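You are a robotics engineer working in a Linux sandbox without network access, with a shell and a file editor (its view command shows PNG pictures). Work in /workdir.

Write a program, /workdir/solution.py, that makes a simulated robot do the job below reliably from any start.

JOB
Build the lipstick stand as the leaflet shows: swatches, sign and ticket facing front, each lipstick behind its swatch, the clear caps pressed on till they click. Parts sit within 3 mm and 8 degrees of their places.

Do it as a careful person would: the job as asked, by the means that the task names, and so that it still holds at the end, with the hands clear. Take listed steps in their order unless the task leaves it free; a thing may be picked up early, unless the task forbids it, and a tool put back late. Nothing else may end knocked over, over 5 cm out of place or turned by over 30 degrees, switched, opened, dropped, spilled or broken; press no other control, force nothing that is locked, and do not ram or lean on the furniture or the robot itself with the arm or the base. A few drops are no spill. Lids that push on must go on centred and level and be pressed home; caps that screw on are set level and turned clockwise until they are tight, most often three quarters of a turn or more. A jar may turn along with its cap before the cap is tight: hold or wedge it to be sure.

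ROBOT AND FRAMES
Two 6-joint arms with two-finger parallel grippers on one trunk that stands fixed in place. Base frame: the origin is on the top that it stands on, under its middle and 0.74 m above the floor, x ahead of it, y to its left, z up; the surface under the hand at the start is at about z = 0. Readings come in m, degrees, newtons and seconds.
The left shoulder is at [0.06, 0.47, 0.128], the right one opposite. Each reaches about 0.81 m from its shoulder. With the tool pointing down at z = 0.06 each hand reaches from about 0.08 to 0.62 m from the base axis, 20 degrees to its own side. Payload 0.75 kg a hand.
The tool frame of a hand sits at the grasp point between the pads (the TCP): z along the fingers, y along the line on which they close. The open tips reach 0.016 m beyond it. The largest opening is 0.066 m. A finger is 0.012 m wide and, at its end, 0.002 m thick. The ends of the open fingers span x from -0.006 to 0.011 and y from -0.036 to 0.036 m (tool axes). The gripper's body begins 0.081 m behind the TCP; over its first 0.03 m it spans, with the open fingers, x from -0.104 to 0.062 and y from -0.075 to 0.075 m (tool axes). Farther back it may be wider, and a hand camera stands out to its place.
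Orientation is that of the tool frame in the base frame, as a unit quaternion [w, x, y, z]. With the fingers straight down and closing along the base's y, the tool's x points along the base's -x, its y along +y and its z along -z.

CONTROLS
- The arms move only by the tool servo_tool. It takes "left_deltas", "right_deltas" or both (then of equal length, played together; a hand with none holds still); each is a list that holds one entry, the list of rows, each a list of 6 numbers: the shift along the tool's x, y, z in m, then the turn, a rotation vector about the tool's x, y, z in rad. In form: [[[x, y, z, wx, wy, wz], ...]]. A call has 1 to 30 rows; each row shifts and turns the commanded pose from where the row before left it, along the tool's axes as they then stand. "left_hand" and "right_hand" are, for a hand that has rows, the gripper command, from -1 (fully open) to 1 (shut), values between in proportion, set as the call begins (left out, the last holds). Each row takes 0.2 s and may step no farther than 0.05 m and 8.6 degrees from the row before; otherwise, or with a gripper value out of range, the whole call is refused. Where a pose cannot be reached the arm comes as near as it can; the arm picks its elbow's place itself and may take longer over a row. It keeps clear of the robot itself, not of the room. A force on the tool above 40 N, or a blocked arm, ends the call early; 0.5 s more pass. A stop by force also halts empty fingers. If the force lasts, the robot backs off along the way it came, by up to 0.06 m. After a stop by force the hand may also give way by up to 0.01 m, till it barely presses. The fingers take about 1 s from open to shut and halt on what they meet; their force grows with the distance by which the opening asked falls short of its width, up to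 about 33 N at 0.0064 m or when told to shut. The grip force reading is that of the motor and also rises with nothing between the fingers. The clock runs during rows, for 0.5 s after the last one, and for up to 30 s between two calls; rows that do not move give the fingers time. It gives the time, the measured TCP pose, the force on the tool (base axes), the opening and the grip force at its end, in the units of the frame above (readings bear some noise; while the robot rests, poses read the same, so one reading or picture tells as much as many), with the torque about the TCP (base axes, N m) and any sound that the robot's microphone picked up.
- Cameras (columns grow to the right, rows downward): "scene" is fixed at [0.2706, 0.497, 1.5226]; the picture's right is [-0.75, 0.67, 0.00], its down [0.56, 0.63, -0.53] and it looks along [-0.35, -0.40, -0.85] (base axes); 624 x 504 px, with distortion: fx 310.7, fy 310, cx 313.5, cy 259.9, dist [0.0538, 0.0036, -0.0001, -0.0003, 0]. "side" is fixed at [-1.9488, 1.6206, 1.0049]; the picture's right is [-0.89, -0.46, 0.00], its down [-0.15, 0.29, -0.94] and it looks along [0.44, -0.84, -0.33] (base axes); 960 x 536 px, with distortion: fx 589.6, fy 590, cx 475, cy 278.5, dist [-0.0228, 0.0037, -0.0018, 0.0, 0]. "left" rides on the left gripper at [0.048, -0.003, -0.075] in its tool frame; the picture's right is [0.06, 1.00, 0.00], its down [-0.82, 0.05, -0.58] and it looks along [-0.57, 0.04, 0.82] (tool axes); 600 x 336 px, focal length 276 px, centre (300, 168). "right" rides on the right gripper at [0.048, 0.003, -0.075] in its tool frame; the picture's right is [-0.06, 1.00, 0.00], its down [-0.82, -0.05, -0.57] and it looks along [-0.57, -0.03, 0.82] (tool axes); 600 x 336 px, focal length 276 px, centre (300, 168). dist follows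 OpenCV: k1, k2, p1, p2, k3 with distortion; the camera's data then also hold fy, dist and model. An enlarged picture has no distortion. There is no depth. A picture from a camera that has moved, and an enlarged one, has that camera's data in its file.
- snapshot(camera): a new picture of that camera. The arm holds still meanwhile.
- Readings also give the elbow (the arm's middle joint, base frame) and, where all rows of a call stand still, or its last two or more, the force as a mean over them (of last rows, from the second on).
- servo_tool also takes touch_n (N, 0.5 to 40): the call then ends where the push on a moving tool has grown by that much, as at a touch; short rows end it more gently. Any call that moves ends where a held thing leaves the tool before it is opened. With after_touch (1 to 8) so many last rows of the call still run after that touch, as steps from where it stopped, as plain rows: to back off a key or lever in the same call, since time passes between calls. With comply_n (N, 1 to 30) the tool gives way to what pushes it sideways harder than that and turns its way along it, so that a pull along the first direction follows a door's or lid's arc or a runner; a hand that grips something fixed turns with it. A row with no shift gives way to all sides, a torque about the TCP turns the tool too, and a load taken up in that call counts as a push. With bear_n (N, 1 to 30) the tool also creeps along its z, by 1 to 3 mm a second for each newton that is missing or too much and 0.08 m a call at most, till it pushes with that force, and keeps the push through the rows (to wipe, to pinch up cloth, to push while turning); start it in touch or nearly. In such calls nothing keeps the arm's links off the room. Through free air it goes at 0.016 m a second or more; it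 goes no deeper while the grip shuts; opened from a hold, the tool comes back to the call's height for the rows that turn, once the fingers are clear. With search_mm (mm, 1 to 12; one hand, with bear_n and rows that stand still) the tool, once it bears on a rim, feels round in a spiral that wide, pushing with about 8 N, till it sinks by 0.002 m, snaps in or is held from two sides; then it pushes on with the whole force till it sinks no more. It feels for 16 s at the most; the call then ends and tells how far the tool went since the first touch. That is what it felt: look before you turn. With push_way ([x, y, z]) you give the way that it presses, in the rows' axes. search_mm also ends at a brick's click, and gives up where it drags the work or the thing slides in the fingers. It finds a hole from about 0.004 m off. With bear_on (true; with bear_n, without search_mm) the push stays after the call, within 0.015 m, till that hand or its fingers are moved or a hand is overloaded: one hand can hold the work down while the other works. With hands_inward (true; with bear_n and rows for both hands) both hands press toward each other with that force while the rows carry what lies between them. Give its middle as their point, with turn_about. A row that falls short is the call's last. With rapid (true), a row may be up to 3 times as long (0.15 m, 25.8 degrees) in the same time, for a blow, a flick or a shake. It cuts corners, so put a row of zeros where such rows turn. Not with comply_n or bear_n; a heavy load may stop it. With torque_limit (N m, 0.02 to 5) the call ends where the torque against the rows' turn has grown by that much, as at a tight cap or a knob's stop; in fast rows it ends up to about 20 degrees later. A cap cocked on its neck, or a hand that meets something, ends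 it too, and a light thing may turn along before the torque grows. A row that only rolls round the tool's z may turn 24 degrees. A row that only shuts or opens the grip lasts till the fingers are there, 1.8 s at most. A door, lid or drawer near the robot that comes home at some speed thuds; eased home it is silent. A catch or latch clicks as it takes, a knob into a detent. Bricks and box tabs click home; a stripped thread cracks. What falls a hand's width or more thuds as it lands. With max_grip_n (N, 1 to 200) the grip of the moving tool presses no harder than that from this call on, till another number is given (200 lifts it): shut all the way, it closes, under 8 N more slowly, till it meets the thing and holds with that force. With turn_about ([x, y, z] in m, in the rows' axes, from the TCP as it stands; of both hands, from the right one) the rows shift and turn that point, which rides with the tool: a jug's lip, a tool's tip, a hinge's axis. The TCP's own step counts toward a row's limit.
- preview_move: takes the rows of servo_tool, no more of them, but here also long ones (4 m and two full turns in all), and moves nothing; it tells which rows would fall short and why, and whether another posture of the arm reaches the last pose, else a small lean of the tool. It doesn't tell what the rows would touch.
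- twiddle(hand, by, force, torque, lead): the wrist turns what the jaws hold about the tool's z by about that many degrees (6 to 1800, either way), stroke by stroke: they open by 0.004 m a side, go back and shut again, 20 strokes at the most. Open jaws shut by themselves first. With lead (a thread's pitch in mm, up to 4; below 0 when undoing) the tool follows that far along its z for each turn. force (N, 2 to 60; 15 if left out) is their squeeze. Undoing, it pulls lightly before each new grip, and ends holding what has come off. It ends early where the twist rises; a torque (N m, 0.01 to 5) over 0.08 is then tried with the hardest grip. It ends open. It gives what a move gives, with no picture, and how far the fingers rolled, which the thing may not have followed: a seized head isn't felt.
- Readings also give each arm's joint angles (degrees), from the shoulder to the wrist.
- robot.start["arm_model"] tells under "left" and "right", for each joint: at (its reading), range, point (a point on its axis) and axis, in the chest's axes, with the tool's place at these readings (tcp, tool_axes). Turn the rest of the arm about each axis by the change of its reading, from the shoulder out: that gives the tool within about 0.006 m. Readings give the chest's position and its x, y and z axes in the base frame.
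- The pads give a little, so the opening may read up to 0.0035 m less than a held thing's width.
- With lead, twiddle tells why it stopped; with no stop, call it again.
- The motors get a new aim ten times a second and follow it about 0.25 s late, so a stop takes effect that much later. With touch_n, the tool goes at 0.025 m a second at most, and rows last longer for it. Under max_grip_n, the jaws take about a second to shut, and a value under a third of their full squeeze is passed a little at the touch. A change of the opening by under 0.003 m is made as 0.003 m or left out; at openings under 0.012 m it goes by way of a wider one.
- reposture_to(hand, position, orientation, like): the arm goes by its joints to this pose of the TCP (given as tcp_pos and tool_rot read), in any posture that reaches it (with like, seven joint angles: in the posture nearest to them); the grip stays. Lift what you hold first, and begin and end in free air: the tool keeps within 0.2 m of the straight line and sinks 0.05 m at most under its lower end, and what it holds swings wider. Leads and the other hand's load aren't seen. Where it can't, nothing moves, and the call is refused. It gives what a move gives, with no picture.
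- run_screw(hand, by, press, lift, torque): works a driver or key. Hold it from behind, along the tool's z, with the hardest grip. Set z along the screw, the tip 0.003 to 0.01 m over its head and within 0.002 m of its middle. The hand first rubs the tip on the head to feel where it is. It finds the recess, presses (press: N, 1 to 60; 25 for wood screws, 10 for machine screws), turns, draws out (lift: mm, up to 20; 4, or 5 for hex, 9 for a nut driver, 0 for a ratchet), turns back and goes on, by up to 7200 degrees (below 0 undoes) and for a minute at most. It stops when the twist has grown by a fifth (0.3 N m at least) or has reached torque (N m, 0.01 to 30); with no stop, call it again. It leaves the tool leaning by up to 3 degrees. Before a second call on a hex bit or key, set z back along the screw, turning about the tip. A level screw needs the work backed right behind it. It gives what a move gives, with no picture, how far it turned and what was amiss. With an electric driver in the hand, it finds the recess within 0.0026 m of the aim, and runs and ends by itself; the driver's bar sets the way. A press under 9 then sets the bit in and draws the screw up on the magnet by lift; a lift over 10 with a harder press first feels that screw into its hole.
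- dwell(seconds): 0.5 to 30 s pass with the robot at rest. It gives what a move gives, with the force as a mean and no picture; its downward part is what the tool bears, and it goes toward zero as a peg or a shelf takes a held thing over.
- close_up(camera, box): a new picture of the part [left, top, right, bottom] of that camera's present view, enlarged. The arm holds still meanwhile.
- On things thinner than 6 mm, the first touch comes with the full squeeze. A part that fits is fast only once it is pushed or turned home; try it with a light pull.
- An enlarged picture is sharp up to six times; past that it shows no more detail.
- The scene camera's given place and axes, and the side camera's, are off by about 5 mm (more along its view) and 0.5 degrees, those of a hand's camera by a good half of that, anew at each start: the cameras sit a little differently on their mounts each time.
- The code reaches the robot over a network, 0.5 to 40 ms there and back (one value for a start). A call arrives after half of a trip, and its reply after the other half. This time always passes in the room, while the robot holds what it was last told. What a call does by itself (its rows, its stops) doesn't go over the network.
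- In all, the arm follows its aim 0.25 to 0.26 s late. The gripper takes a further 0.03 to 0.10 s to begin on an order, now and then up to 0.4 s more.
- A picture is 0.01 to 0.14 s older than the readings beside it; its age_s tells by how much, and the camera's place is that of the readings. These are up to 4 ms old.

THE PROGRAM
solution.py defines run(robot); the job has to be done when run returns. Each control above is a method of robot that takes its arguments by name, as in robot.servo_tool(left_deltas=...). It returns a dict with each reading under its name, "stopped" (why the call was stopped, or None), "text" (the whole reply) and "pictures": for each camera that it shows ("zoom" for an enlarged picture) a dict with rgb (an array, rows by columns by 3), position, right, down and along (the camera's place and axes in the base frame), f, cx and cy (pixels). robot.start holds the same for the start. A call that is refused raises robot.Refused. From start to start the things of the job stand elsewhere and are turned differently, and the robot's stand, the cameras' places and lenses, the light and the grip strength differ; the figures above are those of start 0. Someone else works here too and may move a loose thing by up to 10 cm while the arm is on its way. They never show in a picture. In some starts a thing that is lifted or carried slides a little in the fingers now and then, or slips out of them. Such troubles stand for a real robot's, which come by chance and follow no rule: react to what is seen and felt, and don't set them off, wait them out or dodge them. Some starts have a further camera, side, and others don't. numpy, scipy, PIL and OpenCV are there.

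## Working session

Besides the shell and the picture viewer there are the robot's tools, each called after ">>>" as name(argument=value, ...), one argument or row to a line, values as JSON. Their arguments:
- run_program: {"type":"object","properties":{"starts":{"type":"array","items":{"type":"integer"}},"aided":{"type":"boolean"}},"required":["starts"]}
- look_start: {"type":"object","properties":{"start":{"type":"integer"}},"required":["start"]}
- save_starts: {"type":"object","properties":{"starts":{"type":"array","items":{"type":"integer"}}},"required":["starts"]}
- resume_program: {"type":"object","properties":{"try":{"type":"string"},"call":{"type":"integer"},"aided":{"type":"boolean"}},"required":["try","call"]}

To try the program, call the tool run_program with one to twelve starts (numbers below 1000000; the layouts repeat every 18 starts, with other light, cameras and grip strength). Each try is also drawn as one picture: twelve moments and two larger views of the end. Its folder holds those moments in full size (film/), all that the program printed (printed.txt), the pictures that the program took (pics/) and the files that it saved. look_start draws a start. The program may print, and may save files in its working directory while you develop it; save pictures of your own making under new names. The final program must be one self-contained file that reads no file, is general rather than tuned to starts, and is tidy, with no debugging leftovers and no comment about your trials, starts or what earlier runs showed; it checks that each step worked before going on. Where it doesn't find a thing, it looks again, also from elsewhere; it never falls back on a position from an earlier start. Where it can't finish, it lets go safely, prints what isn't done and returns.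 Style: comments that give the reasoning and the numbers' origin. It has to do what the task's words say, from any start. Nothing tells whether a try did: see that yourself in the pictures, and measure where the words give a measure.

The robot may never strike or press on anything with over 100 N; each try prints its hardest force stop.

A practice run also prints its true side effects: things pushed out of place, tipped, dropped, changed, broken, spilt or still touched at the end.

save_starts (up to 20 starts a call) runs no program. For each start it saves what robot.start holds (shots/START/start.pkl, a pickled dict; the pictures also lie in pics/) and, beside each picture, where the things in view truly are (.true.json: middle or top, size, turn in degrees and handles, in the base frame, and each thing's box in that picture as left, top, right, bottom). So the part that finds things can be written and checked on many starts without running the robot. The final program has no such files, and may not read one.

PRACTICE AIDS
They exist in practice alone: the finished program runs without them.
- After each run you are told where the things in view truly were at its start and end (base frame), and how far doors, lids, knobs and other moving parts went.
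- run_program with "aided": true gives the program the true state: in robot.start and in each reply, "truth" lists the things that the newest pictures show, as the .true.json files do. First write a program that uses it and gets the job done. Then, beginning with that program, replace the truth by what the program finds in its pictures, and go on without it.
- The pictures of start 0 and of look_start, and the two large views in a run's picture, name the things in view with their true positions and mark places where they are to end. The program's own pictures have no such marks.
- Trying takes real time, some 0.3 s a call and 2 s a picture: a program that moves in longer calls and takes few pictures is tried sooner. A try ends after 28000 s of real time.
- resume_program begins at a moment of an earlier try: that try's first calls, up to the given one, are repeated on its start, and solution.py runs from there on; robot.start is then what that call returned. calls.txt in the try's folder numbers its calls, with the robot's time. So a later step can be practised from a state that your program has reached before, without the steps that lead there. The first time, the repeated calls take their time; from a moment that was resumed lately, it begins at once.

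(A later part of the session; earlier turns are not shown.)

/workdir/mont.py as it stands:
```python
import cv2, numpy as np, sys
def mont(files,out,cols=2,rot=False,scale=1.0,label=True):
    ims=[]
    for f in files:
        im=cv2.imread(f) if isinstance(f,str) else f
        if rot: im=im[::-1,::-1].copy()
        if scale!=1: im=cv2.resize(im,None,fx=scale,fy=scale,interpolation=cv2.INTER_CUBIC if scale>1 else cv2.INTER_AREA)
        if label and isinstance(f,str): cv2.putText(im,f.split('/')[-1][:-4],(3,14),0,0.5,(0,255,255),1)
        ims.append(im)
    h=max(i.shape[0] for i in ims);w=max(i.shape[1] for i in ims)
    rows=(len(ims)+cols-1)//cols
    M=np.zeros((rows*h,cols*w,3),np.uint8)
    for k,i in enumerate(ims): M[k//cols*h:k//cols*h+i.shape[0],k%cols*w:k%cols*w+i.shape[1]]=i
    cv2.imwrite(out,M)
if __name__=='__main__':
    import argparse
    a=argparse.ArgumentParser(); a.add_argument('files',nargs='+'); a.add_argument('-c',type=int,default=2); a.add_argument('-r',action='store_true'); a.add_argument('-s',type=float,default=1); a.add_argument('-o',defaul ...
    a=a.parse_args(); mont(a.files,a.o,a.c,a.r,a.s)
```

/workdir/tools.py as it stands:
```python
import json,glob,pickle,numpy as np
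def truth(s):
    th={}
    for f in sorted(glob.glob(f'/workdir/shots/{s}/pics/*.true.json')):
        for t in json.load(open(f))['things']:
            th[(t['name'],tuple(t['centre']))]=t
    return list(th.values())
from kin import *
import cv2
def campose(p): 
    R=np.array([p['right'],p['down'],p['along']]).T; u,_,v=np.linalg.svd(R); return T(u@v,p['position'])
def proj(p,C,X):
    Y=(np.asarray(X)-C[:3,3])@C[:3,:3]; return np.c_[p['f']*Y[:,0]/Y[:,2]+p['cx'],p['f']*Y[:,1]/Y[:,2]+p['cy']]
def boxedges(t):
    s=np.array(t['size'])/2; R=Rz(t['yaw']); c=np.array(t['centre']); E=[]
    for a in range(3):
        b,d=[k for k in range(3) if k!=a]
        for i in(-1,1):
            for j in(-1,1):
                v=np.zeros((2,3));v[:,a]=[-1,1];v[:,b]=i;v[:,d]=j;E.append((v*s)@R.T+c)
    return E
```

```bash
cd /workdir && cat src/f_find.py
```

```text
# ----------------------------------------------------------------------------------------------
# Finding the parts
# ----------------------------------------------------------------------------------------------
WORK_AREA = np.array([(0.0, -0.54), (0.50, 0.38)])  # the table within reach of the hands
MIDDLE = np.array([(0.17, -0.14), (0.41, 0.14)])  # where both hands reach, and so where the plinth has to be


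def spots(area, pitch):
    """A grid of points on the table."""
    return np.stack(np.meshgrid(*(np.arange(*ends, pitch) for ends in area.T), 0), -1).reshape(-1, 3)


def lying(shape):
    """A round part on its side, with its middle over the origin."""
    radius, _, height = shape.bounds[1]
    return pose(radius * UP, turn(0, 90)) @ pose(-height / 2 * UP)


def flat_patch(xs, y, zs):
    """Points on a face that looks to the front, and their normals."""
    points = MM * np.array([(x, y, z) for x in np.linspace(*xs, 15) for z in np.linspace(*zs, 3)])
    return points, np.tile([0.0, -1, 0], (len(points), 1))


def round_patch(radius, zs):
    normals = np.tile(turn(2, np.arange(0, 360, 20))[:, :, 0], (3, 1))
    return MM * (radius * normals + np.outer(np.repeat(np.linspace(*zs, 3), 18), UP)), normals


class Stock:
    """A kind of part as it comes: how many, how it may rest (a pose and a range of headings for
    each way), the patches that tell its colours, the range of their tint (how far their log colour
    is from the table's), and the face that is printed on one side only."""

    def __init__(self, name, shape, count, rests, patches=(), tint=None, face=None, racked=False):
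        self.name, self.shape, self.count, self.rests = name, shape, count, rests
        self.patches, self.tint, self.face, self.racked = patches, tint, face, racked


HALF_TURN, FULL_TURN, ROUND = (-180, 0), (-180, 180), (0, 1)
# Large parts come first: they are the surest, and each one found corrects the arms' errors further.
STOCK = [Stock("plinth", PLINTH, 1, [(pose(), HALF_TURN)]),
         Stock("bar", BAR, 2, [(pose(), HALF_TURN)], face=flat_patch((-70, 70), -19, (6, 10)),
               patches=[flat_patch((x - 11, x + 11), -19, (6, 10)) for x in (-HOLE_PITCH, 0, HOLE_PITCH)]),
         Stock("panel", PANEL, 2, [(pose(RACK_TOP * MM * UP), FULL_TURN)], racked=True),
         Stock("sign", SIGN, 1, [(pose(4 * MM * UP), HALF_TURN)], face=flat_patch((-60, 60), -1.5, (45, 65)),
               racked=True),
         Stock("ticket", TICKET, 1, [(pose(8 * MM * UP), HALF_TURN)], face=flat_patch((-26, 26), -1.5, (22, 28)),
               racked=True),
         Stock("cup", CUP, 2, [(pose(), ROUND), (lying(CUP), FULL_TURN)], [round_patch(17.8, (12, 32))]),
         # These two have much the same outline, but the palest lipstick's tint is 1.2 and a cap's 0.4.
         Stock("lipstick", LIPSTICK, 6, [(pose(), ROUND), (lying(LIPSTICK), FULL_TURN)],
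               [round_patch(10, (10, 22))], tint=(0.8, 9)),
         Stock("cap", CAP, 6, [(pose(), ROUND), (lying(CAP), FULL_TURN)], [round_patch(10, (10, 30))], tint=(0, 0.8))]


def votes(picture, shape, edges, poses, blur):
    """For each of many poses: how much of those edges runs with the picture's grain, and how much
    of them is in view. Poses farther off than 0.55 m show too small to count."""
    seen_as = (inv(picture.pose()) @ poses).astype(np.float32)
    middles = seen_as[:, :3, :3] @ np.mean(shape.bounds, 0) + seen_as[:, :3, 3]
    pixels = picture.project(middles, np.eye(4))
    near = np.flatnonzero((np.abs(pixels - picture.size / 2) < picture.size / 2 + 10).all(1)
                          & (dot(middles, middles) < 0.55 ** 2))
    result, edges = np.zeros((2, len(poses))), edges.astype(np.float32)
    for start in range(0, len(near), 2000):
        chunk = near[start:start + 2000]
        M = seen_as[chunk]
        points, facing, crease = shape.seen_from(-M[:, None, :3, 3] @ M[:, :3, :3], edges)
        Y, T = place(M, points), edges[:, TANGENT] @ np.swapaxes(M[:, :3, :3], 1, 2)
        slopes = Y[..., :2] / np.maximum(Y[..., 2:], 0.01)
        x, y = np.moveaxis(T[..., :2] - slopes * T[..., 2:], -1, 0)
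        cos, sin, free = np.moveaxis(picture.lookup(picture.grain(blur), picture.f * slopes + picture.centre), -1, 0)
        weight = free * facing * np.where(crease, 0.3, 1)
        agreement = (cos * (y * y - x * x) - 2 * sin * x * y) / (x * x + y * y + 1e-9)
        result[:, chunk] = (weight * agreement).mean(1), weight.mean(1)
    return result


class Finder(Cell):
    def __init__(self, robot):
        super().__init__(robot)
        self.missing = [Part(self.filter, stock) for stock in STOCK for _ in range(stock.count)]
        self.plinth = self.missing[0]

    def loose(self, shape=None):
        """The parts that are known to wait on the table or in the rack."""
        return [part for part in self.parts if part.parent is None and shape in (None, part.shape)]

    def free_arms(self, point):
        return sorted((arm for arm in self.arms if not arm.held), key=lambda arm: norm(arm.stand.local[:3, 3] - point))

    # -- looking round -------------------------------------------------------------------------
    def in_view(self, arm, Q, points, part=None):
        """Which points each posture's picture would show, and the way from each to the camera."""
        cameras, wide = arm.pose(Q) @ arm.camera.local, Picture(arm.lens, arm)
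        eyes = cameras[:, None, :3, 3]
        seen = wide.shows(wide.project(points, cameras))
        for owner, shape, M in self.part_solids() + self.fixtures:
            if owner is not (part or self):
                seen &= ~shape.hides(place(inv(M), eyes), place(inv(M), points), 0)
        return seen, eyes - points

    def coverage(self, arm, Q, points):
        """How well each posture's picture would show what stands on each point: fully up to 0.35 m away."""
        (foot, sights), (top, _) = (self.in_view(arm, Q, points + height * MM * UP) for height in (24, 50))
        return (foot & top) * np.clip((0.52 - norm(sights, axis=-1)) / 0.17, 0, 1)

    def sweep(self, arm, area, times, before=(), most=6):
        """Takes pictures, each from another side, till what the arm can see of an area has mostly
        been seen that many times."""
        points = spots(area, 0.03)
        points = points[(norm(points - arm.stand.local[:3, 3], axis=1) < 0.68) & (self.room(points) > 0)]
        taken = list(before)
        arm.clear_view()
        for _ in range(most * (len(points) > 0)):
            seen = sum((self.coverage(picture.tool, picture.q[None], points)[0] for picture in taken), 0 * points[:, 0])
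            need = np.maximum(times - seen, 0)
            Q = arm.viewpoints(points, (0.24, 0.34), (40, 80))
            if not len(Q) or need.mean() < 0.12 * times:
                return
            gain = self.coverage(arm, Q, points) @ need ** 1.5
            eyes = (arm.pose(Q) @ arm.camera.local)[:, :3, 3]
            for picture in taken:
                gain *= 1 - 0.7 * np.exp(-(norm(eyes - picture.pose()[:3, 3], axis=1) / 0.12) ** 2)
            if not arm.travel_to_any(Q[np.argsort(-gain / (1 + 0.4 * norm((Q - arm.q) * LEVER, axis=1)))]):
                return
            taken.append(self.picture(arm))
            yield taken[-1]

    def floor(self, points):
        """The height at which a part would come to lie over points of the table. At first all stand on that."""
        heights = np.zeros(len(points))
        if self.rack and self.plinth in self.parts:
            for shape, M in ((self.rack, pose()), (PLINTH, self.plinth.pose())):
                heights[shape.distance(place(inv(M), points + 10 * MM * UP)) < 0] = shape.bounds[1][2]
        return heights

    def room(self, points):
        """How far a part over points of the table would be from all that is known to stand there."""
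        solids = [solid for solid in self.part_solids() if solid[0].parent not in self.missing]
        solids += self.fixtures + [self.leaflet(0.48)]
        points = points + np.outer(self.floor(points) + 10 * MM, UP)
        return np.min([shape.distance(place(inv(M), points)) for _, shape, M in solids], 0)

    # -- recognising ---------------------------------------------------------------------------
    def candidates(self, stock, rest, headings, pictures, area):
        """The likeliest poses of a part in an area, with their scores. All places and headings are
        tried with a few edge samples against blurred pictures, and the best ever more closely."""
        shape, size = stock.shape, np.ptp(stock.shape.bounds, axis=0).max()
        edges = self.rng.permutation(shape.edges[place(rest, shape.edges[:, POINT])[:, 2] > stock.racked * 0.0185 - MM])
        pitch = 4 * MM + size / 40
        swing = np.degrees(2.2 * pitch / size) if headings != ROUND else 1

        def poses(trials):
            points = trials * [1, 1, 0]
            return raised(pose(points, turn(2, trials[:, 2])) @ rest, self.floor(points) * (not stock.racked))

        def scores(trials, blur, samples):
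            M = poses(trials)
            agreement, shown = sum(votes(picture, shape, edges[:samples], M, blur) for picture in pictures)
            return agreement / (shown + 0.5)  # which favours what several pictures show

        grid = spots(area, pitch)
        grid = grid[self.room(grid) > 5 * MM]
        if not len(grid):
            return []
        trials = np.array([grid + angle * UP for angle in np.arange(*headings, swing)])
        rough = np.ravel([scores(layer, 600 * pitch, 16) for layer in trials])
        trials = trials.reshape(-1, 3)[np.argsort(-rough)[:len(rough) // 30 + 50]]
        trials, peaks = trials[np.argsort(-scores(trials, 600 * pitch, 60))], []
        while len(trials) and len(peaks) < 12 + 2 * stock.count:
            peaks.append(trials[0])
            trials = trials[(np.abs(trials - trials[0]) > 2.5 * np.array([pitch, pitch, swing])).any(1)]
        for share in (0.6, 0.35, 0.2):
            trials = np.array(peaks)[:, None] + self.rng.standard_normal((40, 3)) * share * [pitch, pitch, swing]
            fine = scores(trials.reshape(-1, 3), 2.5, 120).reshape(len(peaks), -1)
            peaks = trials[np.arange(len(peaks)), fine.argmax(1)]
        return sorted(zip(fine.max(1), poses(peaks)), key=lambda found: -found[0])

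    def showing(self, part, pictures):
        """The pictures that show a part, those with most of its outline first."""
        amounts = [EdgeFit(picture, part, self.part_solids()).outline.sum() / norm((picture.pose() - part.pose())[:3, 3])
                   for picture in pictures]
        return [pictures[k] for k in np.argsort(amounts)[::-1][:8] if amounts[k] > 50]

    def verify(self, part, pictures):
        """Fits a part to the pictures in turn; the share of its outline in view that lies on edges."""
        fits = [self.fit(picture, part) for picture in pictures]
        return np.average([fit.support for fit in fits], weights=[fit.outline.sum() + 1 for fit in fits])

    def find(self, stock, pictures, area):
        """Looks in the pictures for the missing parts of a kind."""
        for rest, headings in stock.rests:
            wanted = [part for part in self.missing if part.stock is stock]
            for score, M in self.candidates(stock, rest, headings, pictures, area) if wanted else ():
                middle = place(M, np.mean(stock.shape.bounds, 0)[None]) * [1, 1, 0]
                if wanted and score > 0.17 and self.room(middle) > 5 * MM and self.try_at(wanted[0], M, pictures):
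                    self.missing.remove(wanted.pop(0))

    def try_at(self, part, M, pictures):
        """Takes a part as found at a pose if two or more pictures bear that out. The first fit may
        lock on to the wrong one of two like edges, so a middling result is tried in other orders."""
        stock, before = part.stock, self.filter.save()
        part.put(M, spread(1, 1.5) * (stock.racked or lean(M) > 45))  # what is racked, or lies, may be aslant
        part.loosen(spread((3, 3, 0.05), (0.02, 0.02, 1.5)) * (4 if part is self.plinth else 1), pose(M[:3, 3]))
        part.sunk = RACK_TOP * MM if stock.racked else -1.0
        part.pictures = pictures = self.showing(part, pictures)
        start, best = self.filter.save(), (0.55, before)
        if len(pictures) > 1 and (not stock.tint or stock.tint[0] < norm(self.colour(part, 0)) < stock.tint[1]):
            self.parts.append(part)
            for first in range(min(len(pictures), 3)):
                self.filter.restore(start)
                support = self.verify(part, pictures[first:] + pictures[:first])
                best = max(best, (support, self.filter.save()), key=lambda result: result[0])
                if not 0.4 < support < 0.85:
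                    break
            if best[1] is before:
                self.parts.remove(part)
        self.filter.restore(best[1])
        return part in self.parts

    def take_stock(self, area, pictures=(), rounds=3):
        """Looks over an area, strikes off the parts that aren't where they were and seeks all that
        are missing. While some still are, it looks again from other sides, then everywhere."""
        pictures = list(pictures)
        for k in range(rounds):
            fresh = []
            for arm in self.free_arms(np.r_[area.mean(0), 0]):
                for picture in self.sweep(arm, area, 3 + 1.5 * k, pictures + fresh):
                    fresh.append(picture)
                    self.fit(picture, self.plinth)
                arm.park()
            for part in self.loose():
                views = self.showing(part, fresh)
                if len(views) > 1 and self.verify(part, views) < 0.4:
                    self.strike_off(part)
            pictures += fresh
            for stock in STOCK:
                self.find(stock, pictures, area)
            if not self.missing:
                return
            area = WORK_AREA if k else np.clip(area + [[-0.1], [0.1]], *WORK_AREA)

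    def strike_off(self, part):
        self.parts.remove(part)
        self.missing.append(part)
        part.colours = None

    def seek(self, part):
        """Looks for a part round its last place; somebody may have moved it by 0.1 m, or it fell."""
        reach = 0.11 + np.ptp(part.shape.bounds, axis=0).max() / 3
        around = part.pose()[:2, 3] + np.array([[-reach], [reach]])
        if part in self.parts:
            self.strike_off(part)
        self.take_stock(np.clip(around, *WORK_AREA))

    def survey(self):
        """Learns the arms' errors from their own fingers and from the plinth, then finds the rest."""
        for arm in self.arms:
            arm.bend_elbow()
            arm.regain_track()
        for arm in self.arms:
            arm.park()
            for width in (24 * MM, FULLY_OPEN):
                arm.grip(width)
                self.fit(self.picture(arm), arm, 0.4)
        pictures = []
        for arm in self.arms + self.arms:
            if self.plinth in self.missing or all(picture.tool is not arm for picture in pictures):
                fresh = list(self.sweep(arm, MIDDLE, 3, most=3))
                arm.park()
                if self.plinth in self.missing:
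                    self.find(STOCK[0], fresh, MIDDLE)
                else:
                    self.verify(self.plinth, fresh)
                pictures += fresh * (self.plinth in self.parts)
        if self.plinth in self.missing:
            raise Stuck("the plinth is nowhere to be seen")
        self.take_stock(WORK_AREA, pictures)
        # The leaflet stands behind the bars, which are 38 mm wide.
        self.leaflet_foot = max([self.leaflet_foot] + [bar.pose()[0, 3] + 35 * MM for bar in self.loose(BAR)])
        racked = [place(part.pose(), part.shape.corners)[:, :2] / MM for part in self.parts if part.stock.racked]
        if not racked:
            raise Stuck("the rack is nowhere to be seen")
        self.rack = Shape().box(*np.c_[np.vstack(racked).min(0) - 25, np.vstack(racked).max(0) + 25], (0, RACK_TOP))

    # -- colours -------------------------------------------------------------------------------
    def clarity(self, arm, Q, part, patch):
        """How well each posture's picture would show each point of a patch: 1 is head on from 0.3 m."""
        M = part.pose()
        seen, sights = self.in_view(arm, Q, place(M, patch[0]), part)
        return seen * np.maximum(dot(unit(sights), patch[1] @ M[:3, :3].T), 0) ** 2 * 0.09 / dot(sights, sights)

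    def shades(self, part, patch):
        """A patch's log colours in the part's pictures, against the table's; their weights; and how
        much the pictures show of it, in the units of clarity."""
        points, pictures = place(part.pose(), patch[0]), part.pictures
        colours = [(p.lookup(p.rgb, p.project(points)[None])[0] + 8) / (p.white + 8) for p in pictures]
        weights = np.vstack([self.clarity(p.tool, p.q[None], part, patch) for p in pictures]) + 1e-9
        return np.log(np.vstack(colours)), weights.ravel(), weights.max(1).sum()

    def colour(self, part, number):
        colours, weights, _ = self.shades(part, part.stock.patches[number])
        return np.quantile(colours, 0.5, axis=0, weights=weights, method="inverted_cdf")

    def tell_ends(self, cap):
        """Only a bevel and a thin floor mark the top of a lying cap; it takes close looks from above."""
        corners, pictures = place(cap.pose(), CAP.corners), []
        for arm in self.free_arms(corners[0]) * 4:
            if len(pictures) < 4 and arm.travel_to_any(arm.viewpoints(corners.mean(0), (0.13, 0.17), (65, 90))):
                pictures.append(self.picture(arm, corners, 3 * MM))
        before, results = self.filter.save(), []
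        for relabel in (pose(), pose(CAP.bounds[1] * UP, turn(0, 180))) if pictures else ():
            self.filter.restore(before)
            cap.hand_to(None, relabel)
            self.unsettle(cap, 1)
            results.append((self.verify(cap, pictures), self.filter.save()))
        self.filter.restore(max(results, key=lambda result: result[0], default=(0, before))[1])

    def read(self, part):
        """Settles which side of a part is its front, and reads its colours. Where the pictures so
        far show too little of a patch, a hand goes to look at it."""
        if part.stock.face is not None:
            back = pose(R=turn(2, 180))
            sides = [self.shades(part, [place(M, values) for values in part.stock.face]) for M in (pose(), back)]
            near, far = (np.cov(colours.T, aweights=weights).trace() for colours, weights, _ in sides)
            if min(shown for _, _, shown in sides) > 0.2 and far > 4 * near:  # print varies; a blank face doesn't
                part.hand_to(None, back)
        for patch, arm in itertools.product(part.stock.patches, self.free_arms(part.pose()[:3, 3])):
            if self.shades(part, patch)[2] < 0.5:
                Q = arm.viewpoints(place(part.pose(), patch[0]).mean(0), (0.17, 0.28), (25, 55))
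                if len(Q) and arm.travel_to_any(Q[np.argsort(-self.clarity(arm, Q, part, patch).sum(1))]):
                    picture = self.picture(arm)
                    if self.track(picture, part).passed:
                        part.pictures = [*part.pictures, picture]
        if part.shape is CAP and lean(part.pose()) > 45:
            self.tell_ends(part)
        part.colours = np.array([self.colour(part, k) for k in range(len(part.stock.patches))])
```

```bash
cd /workdir && cat lg.py mo.py | head -60; python lg.py 31_3 0 400 | cut -c1-200 | head -120
```

```text
"""lg.py 20_8 a b [regex]: compact log"""
import sys,re,glob
r,s=sys.argv[1].split('_'); d=f'/workdir/runs/{int(r):03d}_start{s}'
import os
f=d+'/log.txt' if os.path.exists(d+'/log.txt') else d+'/live.txt'
for l in open(f):
    m=re.match(r'\[(\d+) ',l)
    if not m or not int(sys.argv[2])<=int(m.group(1))<=int(sys.argv[3]): continue
    if len(sys.argv)>4 and not re.search(sys.argv[4],l): continue
    l=re.sub(r'dq \[.*?\] ','',l); l=re.sub(r' \d+s\]','',l)[1:]
    l=re.sub(r'-?\d+\.\d*',lambda m:m.group(0) if 0<float(m.group(0))<=1 and re.search(r'(True|False) $',l[:m.start()]) else f'{float(m.group(0)):.1f}'.replace('-0.0','0').replace('.0',''),l)
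    print(re.sub(r'\s+',' ',l).replace('[ ','[').replace(' ]',']')[:150])
import sys,glob
from mont import mont
d=sorted(glob.glob(f'/workdir/runs/{int(sys.argv[1].split("_")[0]):03d}_start'+(sys.argv[1].split('_')[1] if '_' in sys.argv[1] else '*')))[0]
fs=[]
for a in sys.argv[2:]:
    lo,hi=(a.split('-')+[a])[:2]
    fs+=[f for f in sorted(glob.glob(d+'/o*.jpg')) if int(lo)<=int(f[-8:-4])<=int(hi)]
import cv2
mont([cv2.imread(f) for f in fs],'/workdir/tmp/m.png',2 if len(fs)<=4 else 3,scale=1 if len(fs)<=4 else .85)
7 follow_chain left 29 mm [-0.3 -0.4 0.1] F [4.1, 0.1, 4.2] w=66 
8 grip left 24 -> 24.4 0.1 
9 fit fingers True 1.00 n=88 z=1.5 
10 grip left 66 -> 66 0 
11 fit fingers True 0.98 n=88 z=0.7 
12 follow_chain right 9 mm [-0.7 0.1 -1.1] F [6.8, 0.2, 4.1] w=66 
13 grip right 24 -> 24.4 0 
14 fit fingers True 1.00 n=88 z=1.5 
15 grip right 66 -> 66 0 
16 fit fingers True 0.99 n=88 z=0.4 
17 follow_chain left 21 mm [0 0.6 -1.5] F [-0.4, 0.6, 2.1] w=66 
19 follow_chain left 13 mm [0.2 -1.4 0.1] F [-5.3, 7.3, -4.1] w=66 
21 follow_chain left 14 mm [1.2 -0.8 0.4] F [-0.7, 8.1, -1.4] w=66 
23 follow_chain left 29 mm [-1.5 0.6 0.7] F [4.1, -0.8, 2] w=66 
23 try_at plinth True [319.6 16.9] -95 lean 0 [1] 3 
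24 follow_chain right 23 mm [1.2 1.6 0.1] F [-2.4, -7.8, -2.7] w=66 
26 follow_chain right 13 mm [-0.1 0.8 0.9] F [-1, -8.4, -2.9] w=66 
29 follow_chain right 21 mm [0 0.8 1.9] F [2.2, 6.2, 0.3] w=66 
32 follow_chain right 26 mm [-1.8 0 -1] F [7.3, 0.5, 2.8] w=66 
32 fit plinth True 0.75 n=460 z=1.8 
32 fit plinth True 0.99 n=405 z=1.9 
32 fit plinth True 0.94 n=288 z=1.1 
33 follow_chain right 9 mm [0.7 -0.1 0] F [0.8, 0.9, 2.5] w=66 
35 follow_chain right 12 mm [0.1 -0.9 -0.1] F [-5.6, 0.7, -1.9] w=66 
36 fit plinth True 0.79 n=175 z=1.8 
37 follow_chain right 10 mm [0.4 -0.2 -1.1] F [5.7, 1.2, 2.5] w=66 
38 fit plinth True 0.97 n=287 z=0.2 
39 follow_chain right 17 mm [0.2 1.4 1] F [-2.8, -3.5, 0] w=66 
40 fit plinth True 0.78 n=118 z=0.9 
42 follow_chain right 29 mm [0.8 -1.1 -0.8] F [-2.7, 6.8, 3] w=66 
43 fit plinth True 0.75 n=203 z=1 
45 follow_chain right 35 mm [-0.1 1.7 0.7] F [-8.4, -4.4, -3.2] w=66 
46 fit plinth True 1.00 n=32 z=0.2 
48 follow_chain right 21 mm [0.2 -0.1 -0.6] F [5.4, 0.8, 3.5] w=66 
49 follow_chain left 16 mm [-0.1 -1.3 -0.3] F [-5.5, 2.4, -1.6] w=66 
50 fit plinth True 0.73 n=15 z=1.7 
51 follow_chain left 15 mm [0.3 0.4 -1.2] F [4, -3.2, 2.5] w=66 
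52 fit plinth True 1.00 n=378 z=1.4 
53 follow_chain left 20 mm [1.1 0.9 0.2] F [0.1, -4.7, 3.9] w=66 
54 fit plinth True 0.99 n=198 z=1.2 
55 follow_chain left 28 mm [-0.8 -1.9 -0.1] F [-7.8, 7, -2.7] w=66 
56 fit plinth False 0.47 n=78 z=1 
57 follow_chain left 25 mm [-0.5 -0.3 -0.2] F [5.3, -0.8, 2.9] w=66 
57 fit plinth True 1.00 n=375 z=0.5 
57 fit plinth True 0.97 n=287 z=0.2 
57 fit plinth True 0.75 n=203 z=0.7 
57 fit plinth True 1.00 n=197 z=0.7 
57 fit plinth True 0.78 n=117 z=0.5 
57 fit plinth True 0.85 n=171 z=1.4 
57 fit plinth False 0.48 n=77 z=0.9 
57 fit plinth True 1.00 n=32 z=0.1 
57 try_at bar True [334.4 -300.4] -97 lean 0 [0.9] 8 
57 try_at bar True [424.1 -265.1] -105 lean 0 [1] 8 
57 try_at panel True [478.1 289.8] -176 lean 0 [0.7 0.6 0.5] 5 
57 try_at panel True [343.2 264.1] -90 lean 0 [0.8 0.9] 5 
57 try_at sign True [480.8 276.8] -90 lean 0 [0.6 0.8 0.8] 4 
57 try_at ticket True [496.4 237.7] -92 lean 0 [0.8 0.8] 2 
57 try_at cup True [197.6 219.3] -1 lean 0 [0.8 0.8 0.7] 5 
57 try_at cup True [111.4 102.5] -1 lean 0 [0.9] 7 
57 try_at lipstick True [185.3 -97.7] -1 lean 0 [1] 8 
57 try_at lipstick True [210.7 -441.1] -1 lean 0 [0.9] 5 
57 try_at lipstick True [175.9 -191.6] -0 lean 0 [0.9] 8 
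57 try_at lipstick True [284.9 -166] 1 lean 0 [0.9] 8 
57 try_at lipstick True [257.7 -282.7] 0 lean 0 [1] 8 
57 try_at lipstick True [160.4 -279.6] 0 lean 0 [1] 6 
57 try_at cap True [225.3 -169.6] 0 lean 0 [0.7 0.7 0.8] 8 
57 try_at cap True [228.6 -218.6] 1 lean 0 [0.7 0.7 0.7] 8 
57 try_at cap True [213.5 -306.7] 1 lean 0 [0.8 0.8 0.7] 8 
57 try_at cap True [99.7 -323.8] 0 lean 0 [0.8 0.7 0.7] 5 
57 try_at cap True [347.8 -166.2] 0 lean 0 [0.8 0.6 0.7] 8 
57 try_at cap False [491.7 190.2] -0 lean 0 [] 0 
57 try_at cap False [155.8 -189.7] 1 lean 0 [0.3] 0 
57 try_at cap True [493.2 318] 1 lean 0 [0.6 0.6] 2 
57 SURVEYED missing [] 
57 STEP 0 right panel 
57 read panel [] -173->-173 
57 read panel [] -91->-91 
57 choose panel [352.5 260.8 18.6] left toolz [0.5 0 -0.9] toolx [0.9 0 0.5] w=26 spin 0 t=0.1 
58 grip left 44 -> 43.9 0 
60 follow_chain left 37 mm [1.2 -1.7 0.8] F [7.2, -2.1, 1.8] w=43.9 
61 track left f=935 panel True 0.91 n=231 z=2.7 [-0.8 -1.4 -0.7 -0.3 0.2 0.2] 
62 slide left 4 mm [-0.3 1.8 -1.1] F [0.7, 0.5, 2.8] w=43.9 
63 settle left 1 calls [0.6 0.5 -0.7 0.6 0.4 -0.6] 
64 track left f=826 panel True 0.95 n=168 z=2 [-0.5 -0.5 -0.1 -0.1 0.1 0.1] 
65 slide left 5 mm [-0.1 -0.3 -0.2] F [0.8, 0.1, 3.6] w=43.9 
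65 settle left 0 calls [-0.3 -0.2 -0.3 -0.3 -0.1 -0.3] 
66 grip left 0 -> 24.9 33.2 
67 slide left 8 mm [0.5 0.8 1] F [0.7, -0.8, -5.1] w=24.9 
69 follow_chain left 31 mm [1.2 -1.6 4] F [1.3, 0.1, 2.3] w=25 
70 slide left 2 mm [0.2 0.7 1.3] F [13.2, -16.3, 2] w=25 
71 track left f=276 plinth True 0.62 n=113 z=0.7 [0.3 -0.4 0.1 0 0 0] 
71 track left f=276 panel True 0.61 n=23 z=1.2 [0.7 0.4 0 -0.1 -0.2 -0.4] 
71 best_views 150 doubt 3.1 t=0.6 
72 follow_chain right 18 mm [0.7 -0.4 1] F [-3, -5.4, -1.3] w=66 
73 track right f=619 plinth True 0.87 n=175 z=1.5 [0.8 0.3 -0.6 0 -0.1 0] 
73 track right f=619 panel False 0.29 n=221 z=2.5 [0 0 0 0 0 0] 
73 best_views 148 doubt 3.1 t=0.6 
74 follow_chain right 12 mm [-1.3 0.2 1.1] F [1, 1.3, 3.2] w=66 
75 track right f=388 plinth True 0.61 n=222 z=0.7 [0.3 0.3 -0.2 0 0 0] 
75 track right f=388 panel False 0.41 n=209 z=2.3 [0 0 0 0 0 0] 
75 best_views 144 doubt 3.1 t=0.6 
76 follow_chain right 17 mm [-1.3 1.6 -1.7] F [1.9, 3.1, -1.5] w=66 
77 track right f=480 plinth True 0.75 n=284 z=1.2 [0.5 0 0 0 0 0] 
77 track right f=480 panel False 0.28 n=226 z=2.2 [0 0 0 0 0 0] 
78 follow_chain right 19 mm [0.2 0 -0.6] F [5.2, 0.2, 2.5] w=66 
79 slide left 2 mm [0.3 0.1 0.1] F [12.1, -17.3, 1.7] w=25 
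84 settle left 5 calls [-0.3 0 -0.7 -0.3 0.2 -1] 
85 peck left 3 mm [0.3 0.2 0.8] F [2.1, -2.4, 2.5] w=25 
85 PECK True 
86 slide left 5 mm [0.2 0.4 1.2] F [11.7, -15.8, 0.7] w=25 
87 press 3 mm [0.5 2.4 -3.4] F [0, -0.4, 1.3] w=25 
88 track left f=276 plinth True 0.86 n=106 z=0.5 [-0.1 -0.1 0.1 0 0 0] 
88 track left f=276 panel True 0.74 n=23 z=3.1 [-7.7 -0.7 -0.1 -0.2 8 0.2] 
88 seat error panel 12.2 -3.3 8.4 
88 HOME True 
90 grip left 35.9 -> 36 0.1 
91 slide left 7 mm [1 0.4 -0.2] F [9.5, -12.3, 1.9] w=36 
92 track left f=407 plinth True 0.88 n=105 z=0.7 [0.1 0.5 0.1 0 0 0.1] 
92 track left f=407 panel False 0.49 n=218 z=4.7 [0 0 0 0 0 0] 
92 best_views 99 doubt 4.3 t=0.4 Traceback (most recent call last):
  File "/workdir/lg.py", line 12, in <module>
    print(re.sub(r'\s+',' ',l).replace('[ ','[').replace(' ]',']')[:150])
    ~~~~~^^^^^^^^^^^^^^^^^^^^^^^^^^^^^^^^^^^^^^^^^^^^^^^^^^^^^^^^^^^^^^^^
BrokenPipeError: [Errno 32] Broken pipe
```

```bash
cd /workdir && python -c "
import tools
t=tools.truth(3)
for k in (t if isinstance(t,list) else t.items()): print(str(k)[:200])
"; ls runs/031_start3 | head -20; python mo.py 31_3 61-77
```

```text
{'name': 'lipstick stand plinth', 'centre': [0.312, 0.002, 0.011], 'size': [0.22, 0.17, 0.022], 'yaw': -93.0, 'tilt': 0, 'foot_top_z': [0.0, 0.022], 'box': [169, 301, 239, 333]}
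{'name': 'stepped side panel', 'centre': [0.341, 0.26, 0.066], 'size': [0.006, 0.11, 0.124], 'yaw': -90.0, 'tilt': 0, 'foot_top_z': [0.004, 0.128], 'box': [138, 319, 175, 349]}
{'name': 'stepped side panel', 'centre': [0.341, 0.2, 0.066], 'size': [0.006, 0.11, 0.124], 'yaw': -90.0, 'tilt': 0, 'foot_top_z': [0.004, 0.128], 'box': [149, 312, 184, 340]}
{'name': 'pale swatch bar', 'centre': [0.331, -0.303, 0.008], 'size': [0.2, 0.038, 0.016], 'yaw': -96.0, 'tilt': 0, 'foot_top_z': [0.0, 0.016], 'box': [218, 275, 252, 297]}
{'name': 'dark swatch bar', 'centre': [0.42, -0.267, 0.008], 'size': [0.2, 0.038, 0.016], 'yaw': -104.0, 'tilt': 0, 'foot_top_z': [0.0, 0.016], 'box': [193, 277, 232, 299]}
{'name': 'header sign', 'centre': [0.453, 0.28, 0.047], 'size': [0.2, 0.003, 0.085], 'yaw': -90.0, 'tilt': 2, 'foot_top_z': [0.004, 0.089], 'box': [104, 318, 143, 364]}
{'name': 'price ticket', 'centre': [0.336, 0.34, 0.028], 'size': [0.07, 0.003, 0.04], 'yaw': -90.0, 'tilt': 0, 'foot_top_z': [0.008, 0.048], 'box': [139, 347, 154, 365]}
{'name': 'white swab cup', 'centre': [0.102, 0.098, 0.021], 'size': [0.036, 0.036, 0.042], 'yaw': -81.0, 'tilt': 0, 'foot_top_z': [0.0, 0.042], 'box': [238, 321, 249, 335]}
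{'name': 'grey swab cup', 'centre': [0.187, 0.217, 0.021], 'size': [0.036, 0.036, 0.042], 'yaw': -96.0, 'tilt': 0, 'foot_top_z': [0.0, 0.042], 'box': [202, 335, 212, 348]}
{'name': 'beige lipstick', 'centre': [0.156, -0.282, 0.034], 'size': [0.021, 0.021, 0.068], 'yaw': -55.0, 'tilt': 0, 'foot_top_z': [0.0, 0.068], 'box': [268, 277, 274, 292]}
{'name': 'pink lipstick', 'centre': [0.178, -0.1, 0.034], 'size': [0.021, 0.021, 0.068], 'yaw': -101.0, 'tilt': 0, 'foot_top_z': [0.0, 0.068], 'box': [244, 293, 251, 309]}
{'name': 'orange lipstick', 'centre': [0.208, -0.443, 0.034], 'size': [0.021, 0.021, 0.068], 'yaw': -109.0, 'tilt': 0, 'foot_top_z': [0.0, 0.068], 'box': [272, 262, 278, 277]}
{'name': 'red lipstick', 'centre': [0.279, -0.168, 0.034], 'size': [0.021, 0.021, 0.068], 'yaw': -125.0, 'tilt': 0, 'foot_top_z': [0.0, 0.068], 'box': [229, 286, 236, 302]}
{'name': 'purple lipstick', 'centre': [0.252, -0.284, 0.034], 'size': [0.021, 0.021, 0.068], 'yaw': -87.0, 'tilt': 0, 'foot_top_z': [0.0, 0.068], 'box': [248, 275, 253, 290]}
{'name': 'brown lipstick', 'centre': [0.17, -0.194, 0.034], 'size': [0.021, 0.021, 0.068], 'yaw': -97.0, 'tilt': 0, 'foot_top_z': [0.0, 0.068], 'box': [256, 284, 263, 300]}
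{'name': 'lipstick cap', 'centre': [0.341, -0.167, 0.022], 'size': [0.021, 0.021, 0.043], 'yaw': -126.0, 'tilt': 0, 'foot_top_z': [0.0, 0.043], 'box': [215, 290, 222, 301]}
calls.txt
film
film.png
lags.pkl
live.txt
log.txt
o0009.jpg
o0011.jpg
o0014.jpg
o0016.jpg
o0018.jpg
o0020.jpg
o0022.jpg
o0025.jpg
o0027.jpg
o0030.jpg
o0034.jpg
o0036.jpg
o0038.jpg
o0040.jpg
```

View /workdir/tmp/m.png

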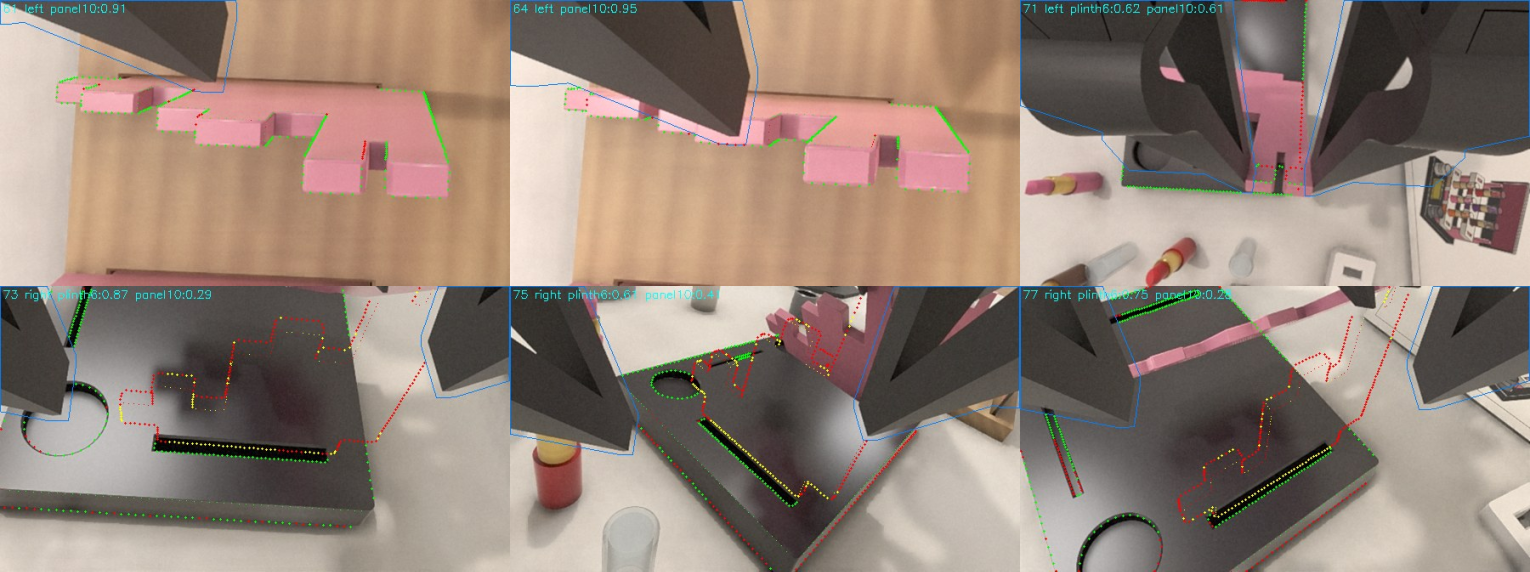

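```bash
cd /workdir && python mo.py 31_3 18-22 50-56; cat devwrap.py | head -150
```

```text
# ---------------- development wrapper ----------------
import pickle, time, os, traceback, sys
np.set_printoptions(suppress=True, linewidth=200, precision=2)
class D: n=0; log=[]; pics=0; t0=time.time(); cell=None; cur=None
def say(*a):
    s=' '.join(str(x) for x in a); D.log.append(f'[{D.n} {getattr(D,"clock",0):.0f}s] {s}')
    if hasattr(D,'robot'): open('live.txt','a').write(D.log[-1]+'\n')
def loud(*a):
    say(*a); print(f'[{D.n}]',*a)
def flush():
    if D.cur is not None:
        pic,fits,n=D.cur; D.cur=None
        im=(255*(pic.rgb/255)**.75).astype('u1')[:,:,::-1].copy()
        c,_=cv2.findContours(pic.fingers,cv2.RETR_LIST,cv2.CHAIN_APPROX_NONE);cv2.drawContours(im,c,-1,(255,128,0),1)
        for name,(u,ag,ol,ok,sup) in fits.items():
            for p,a,o in zip(u,ag,ol):
                if abs(p).max()<5000: cv2.circle(im,(int(p[0]),int(p[1])),1 if o else 0,((0,255,0) if ok else (0,255,255)) if a else (0,0,255),-1)
        im=im[::-1,::-1].copy()
        cv2.putText(im,f'{n} {pic.tool.hand} '+' '.join(f'{k[:12]}:{v[4]:.2f}' for k,v in fits.items()),(3,14),0,.45,(255,255,0),1)
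        cv2.imwrite(f'o{n:04d}.jpg',im,[1,88])
def wrap(cls,name):
    def deco(f):
        old=getattr(cls,name)
        setattr(cls,name,lambda self,*a,**k:f(old,self,*a,**k))
    return deco
@wrap(Cell,'call')
def _(old,self,control,**k):
    flush()
    r=old(self,control,**k); D.n+=1
    D.clock=r.get('clock',getattr(D,'clock',0))
    if r.get('stopped'): say('STOP',r['stopped'])
    if 'heard' in r.get('text',''): say('SOUND',re.search('heard.*',r['text']).group(0))
    for l in r.get('text','').split('\n'):
        if l and not re.match(r'(clock|(left|right)_[a-z_ ]+|chest \w+|(left|right) joints allow.*|age_s|truth):|stop',l) and 'pictures' not in l and control not in('snapshot','close_up'): say('TEXT',l[:200])
    if 'truth' in r: D.truth=r['truth']
    return r
@wrap(Cell,'picture')
def _(old,self,arm,*a,**k):
    p=old(self,arm,*a,**k); D.cur=(p,{},D.n); D.pics+=1
    if SAVE_PICS:
        D.light=1; dump((self,p),f'p{D.n:04d}.pkl'); D.light=0
    return p
def record(pic,fit,name):
    if D.cur is not None and D.cur[0] is pic and fit.seen:
        u=pic.project(place(fit.frame.pose(),fit.samples[:,POINT]))
        D.cur[1][name]=(u,getattr(fit,'agrees',np.zeros(len(u),bool)),fit.outline,fit.passed,fit.support)
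@wrap(Cell,'fit')
def _(old,self,pic,frame,*a,**k):
    f=old(self,pic,frame,*a,**k); (getattr(D,'tracking',0) or record(pic,f,getattr(frame,'name','fingers')))
    if not getattr(D,'tracking',0) and f.seen: say('  fit',getattr(frame,'name','fingers'),f.passed,f'{f.support:.2f} n={f.outline.sum()} z={norm(f.z):.1f}')
    return f
def mmdeg(s): return s*([1000]*3+[57.3]*3)
@wrap(Cell,'track')
def _(old,self,pic,part,*a,**k):
    M=inv(pic.pose())@part.pose(); D.tracking=1
    f=old(self,pic,part,*a,**k); record(pic,f,f'{part.name}{self.filter.blocks.index(part)}'); D.tracking=0
    if f.passed and f.support>.6:
        J,off,con,mer=f.profiles(max(3,int(f.scale.mean()*.0012))); kk=(mer*np.exp(-.5*(off/off[-1]*1.5)**2)).argmax(1); m=mer[np.arange(len(kk)),kk]
        D.res.append((part.name,part.parent in self.arms,part.parent is pic.tool,f.samples[:,[NUMBER,KIND]].astype('u1'),(off[kk]/f.scale*1000).astype('f2'),m.astype('f2'),f.scale.mean()/1000,D.n))
    say('  track',pic.tool.hand,f'f={pic.f:.0f}',part.name,f.passed,f'{f.support:.2f} n={f.outline.sum()} z={norm(f.z):.1f}',mmdeg(step_of(inv(M)@inv(pic.pose())@part.pose())))
    return f
@wrap(Arm,'follow')
def _(old,self,postures,*a,**k):
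    old(self,postures,*a,**k)
    if getattr(D,'quiet',0): return
    e=mmdeg(step_of(inv(pose(self.pose(postures[-1])[:3,3]))@pose(self.pose()[:3,3])))[:3]
    say(sys._getframe(2).f_code.co_name,self.hand,len(postures),'dq',self.q-postures[-1],'mm',e,'F',self.cell.reply[self.hand+'_contact_force'],f'w={self.width*1000:.1f}')
D.lags=[]; D.res=[]
@wrap(Arm,'learn_lag')
def _(old,self,side,moved):
    D.lags.append((self.hand,inverse(SHOULDER[self.hand],self.command),self.q,side,moved,self.held is not None,D.n)); old(self,side,moved)
@wrap(Arm,'settle')
def _(old,self,goal,points,tol,*a):
    n=D.n; D.quiet=1
    try: old(self,goal,points,tol,*a)
    finally: D.quiet=0
    say('settle',self.hand,D.n-n,'calls',((place(self.pose(),points)-place(self.pose(goal),points))*1000).ravel())
@wrap(Arm,'press')
def _(old,self,point,N,until=lambda:False):
    q0=self.q; n=[0]
    def tell():
        if n[0]: say('press',list(N)[n[0]-1],'dq',self.q-q0,'mm',(place(self.pose(),point)-place(self.pose(q0),point))*1000,'F',self.cell.reply[self.hand+'_contact_force'],f'w={self.width*1000:.1f}')
        n[0]+=1
    def u():
        tell(); r=until()
        if r: D.pecks=getattr(D,'pecks','')+f'({list(N)[max(n[0]-2,0)]})'; n[0]=0
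        return r
    old(self,point,N,u); tell()
@wrap(Handler,'peck')
def _(old,self,arm,mouth,free):
    r=old(self,arm,mouth,free); say('PECK',r); D.pecks=getattr(D,'pecks','')+'+-'[not r]; return r
@wrap(Handler,'enter')
def _(old,self,*a):
    r=old(self,*a); say('HOME',r); D.pecks=getattr(D,'pecks','')+'Hh'[not r]; return r
@wrap(Finder,'try_at')
def _(old,self,part,M,pics):
    D.vs=[]; D.tracking=1; r=old(self,part,M,pics); D.tracking=0
    say('try_at',part.name,r,M[:2,3]*1000,f'{heading(M):.0f} lean {lean(M):.0f}',np.array(D.vs),len(part.pictures))
    if r and lean(M)>45: loud('LYING',part.name,M[:2,3]*1000)
    return r
@wrap(Finder,'verify')
def _(old,self,*a):
    v=old(self,*a); getattr(D,'vs',[]).append(v); return v
@wrap(Finder,'read')
def _(old,self,part):
    h=heading(part.pose()); old(self,part); say('read',part.name,part.colours.ravel(),f'{h:.0f}->{heading(part.pose()):.0f}')
@wrap(Finder,'strike_off')
def _(old,self,part):
    say('strike_off',part.name,part.pose()[:3,3]*1000); old(self,part)
Seat.__getstate__=lambda self:{**vars(self),'fits':None}
Part.__getstate__=lambda self:{**vars(self),'pictures':[]} if getattr(D,'light',0) else vars(self)
Picture.__getstate__=lambda self:{**vars(self),'rgb':self.rgb.astype('u1')}
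Picture.__setstate__=lambda self,d:vars(self).update(d,rgb=d['rgb'].astype('f4'))
Grip.__reduce__=lambda self:(int,(0,))
@wrap(Cell,'best_views')
def _(old,self,arm,part,host,pts,*a):
    t=time.time(); Q=old(self,arm,part,host,pts,*a); say('best_views',len(Q),f'doubt {doubt(self.filter.between(part,host),pts)*1000:.2f} t={time.time()-t:.1f}'); return Q
@wrap(Arm,'route')
def _(old,self,goal):
    t=time.time(); r=old(self,goal)
    if r is None or time.time()-t>1.5: say('route',self.hand,r is not None,f't={time.time()-t:.1f}',np.array(self.clearance(np.array([self.q,goal])))[:,:].ravel()*1000)
    if r is None and hasattr(D,'robot'): D.light=1; dump((self,goal),f'r{D.n:04d}.pkl'); D.light=0
    return r
@wrap(Arm,'grip')
def _(old,self,w,**k):
    old(self,w,**k); say('grip',self.hand,f'{w*1000:.1f} -> {self.width*1000:.1f}',self.cell.reply[self.hand+'_grip_force'])
@wrap(Seat,'error')
def _(old,self):
    e=old(self); s=f'{e[0]*1000:.2f} {e[1]*1000:.2f} {e[2]:.1f}'
    if s!=getattr(D,'se',0): say('seat error',self.part.name,s)
    D.se=s; return e
@wrap(Handler,'choose')
def _(old,self,*a,**k):
    t=time.time(); r=old(self,*a,**k)
    if not r: say('choose NONE'); return r
    say('choose',r[0].name,r[0].pose()[:3,3]*1000,r[1].hand,'toolz',r[2].tool[:3,2],'toolx',r[2].tool[:3,0],f'w={r[2].width*1000:.0f} spin {heading(r[3]):.0f} t={time.time()-t:.1f}'); return r
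NAMED={k:v for k,v in list(globals().items()) if isinstance(v,(Shape,type)) and getattr(v,'__module__',None)==__name__}
NAMED.update({'stock_'+v.name:v for v in STOCK}); NAMED.update({'kind_'+v.name:KINDS[v.shape] for v in STOCK[1:]})
IDS={id(v):k for k,v in NAMED.items()}
class Pk(pickle.Pickler):
    def persistent_id(self,o): return 'robot' if o is getattr(D,'robot',D) else IDS.get(id(o))
class Un(pickle.Unpickler):
    def persistent_load(self,k): return getattr(D,'robot',None) if k=='robot' else NAMED[k]
def dump(o,f):
    with open(f,'wb') as h: Pk(h).dump(o)
def load(f): return Un(open(f,'rb')).load()
def save_state(cell,tag): dump((cell,tag,D.n),f'state_{D.n:04d}.pkl')
def finish():
    flush(); pickle.dump(D.lags,open('lags.pkl','wb')); pickle.dump(D.res,open('res.pkl','wb')); open('log.txt','w').write('\n'.join(D.log)+'\n'); print('calls',D.n,'pics',D.pics,f'{time.time()-D.t0:.0f}s')
SAVE_PICS=False; RESUME=None; LAST=99; FIRST=0
```

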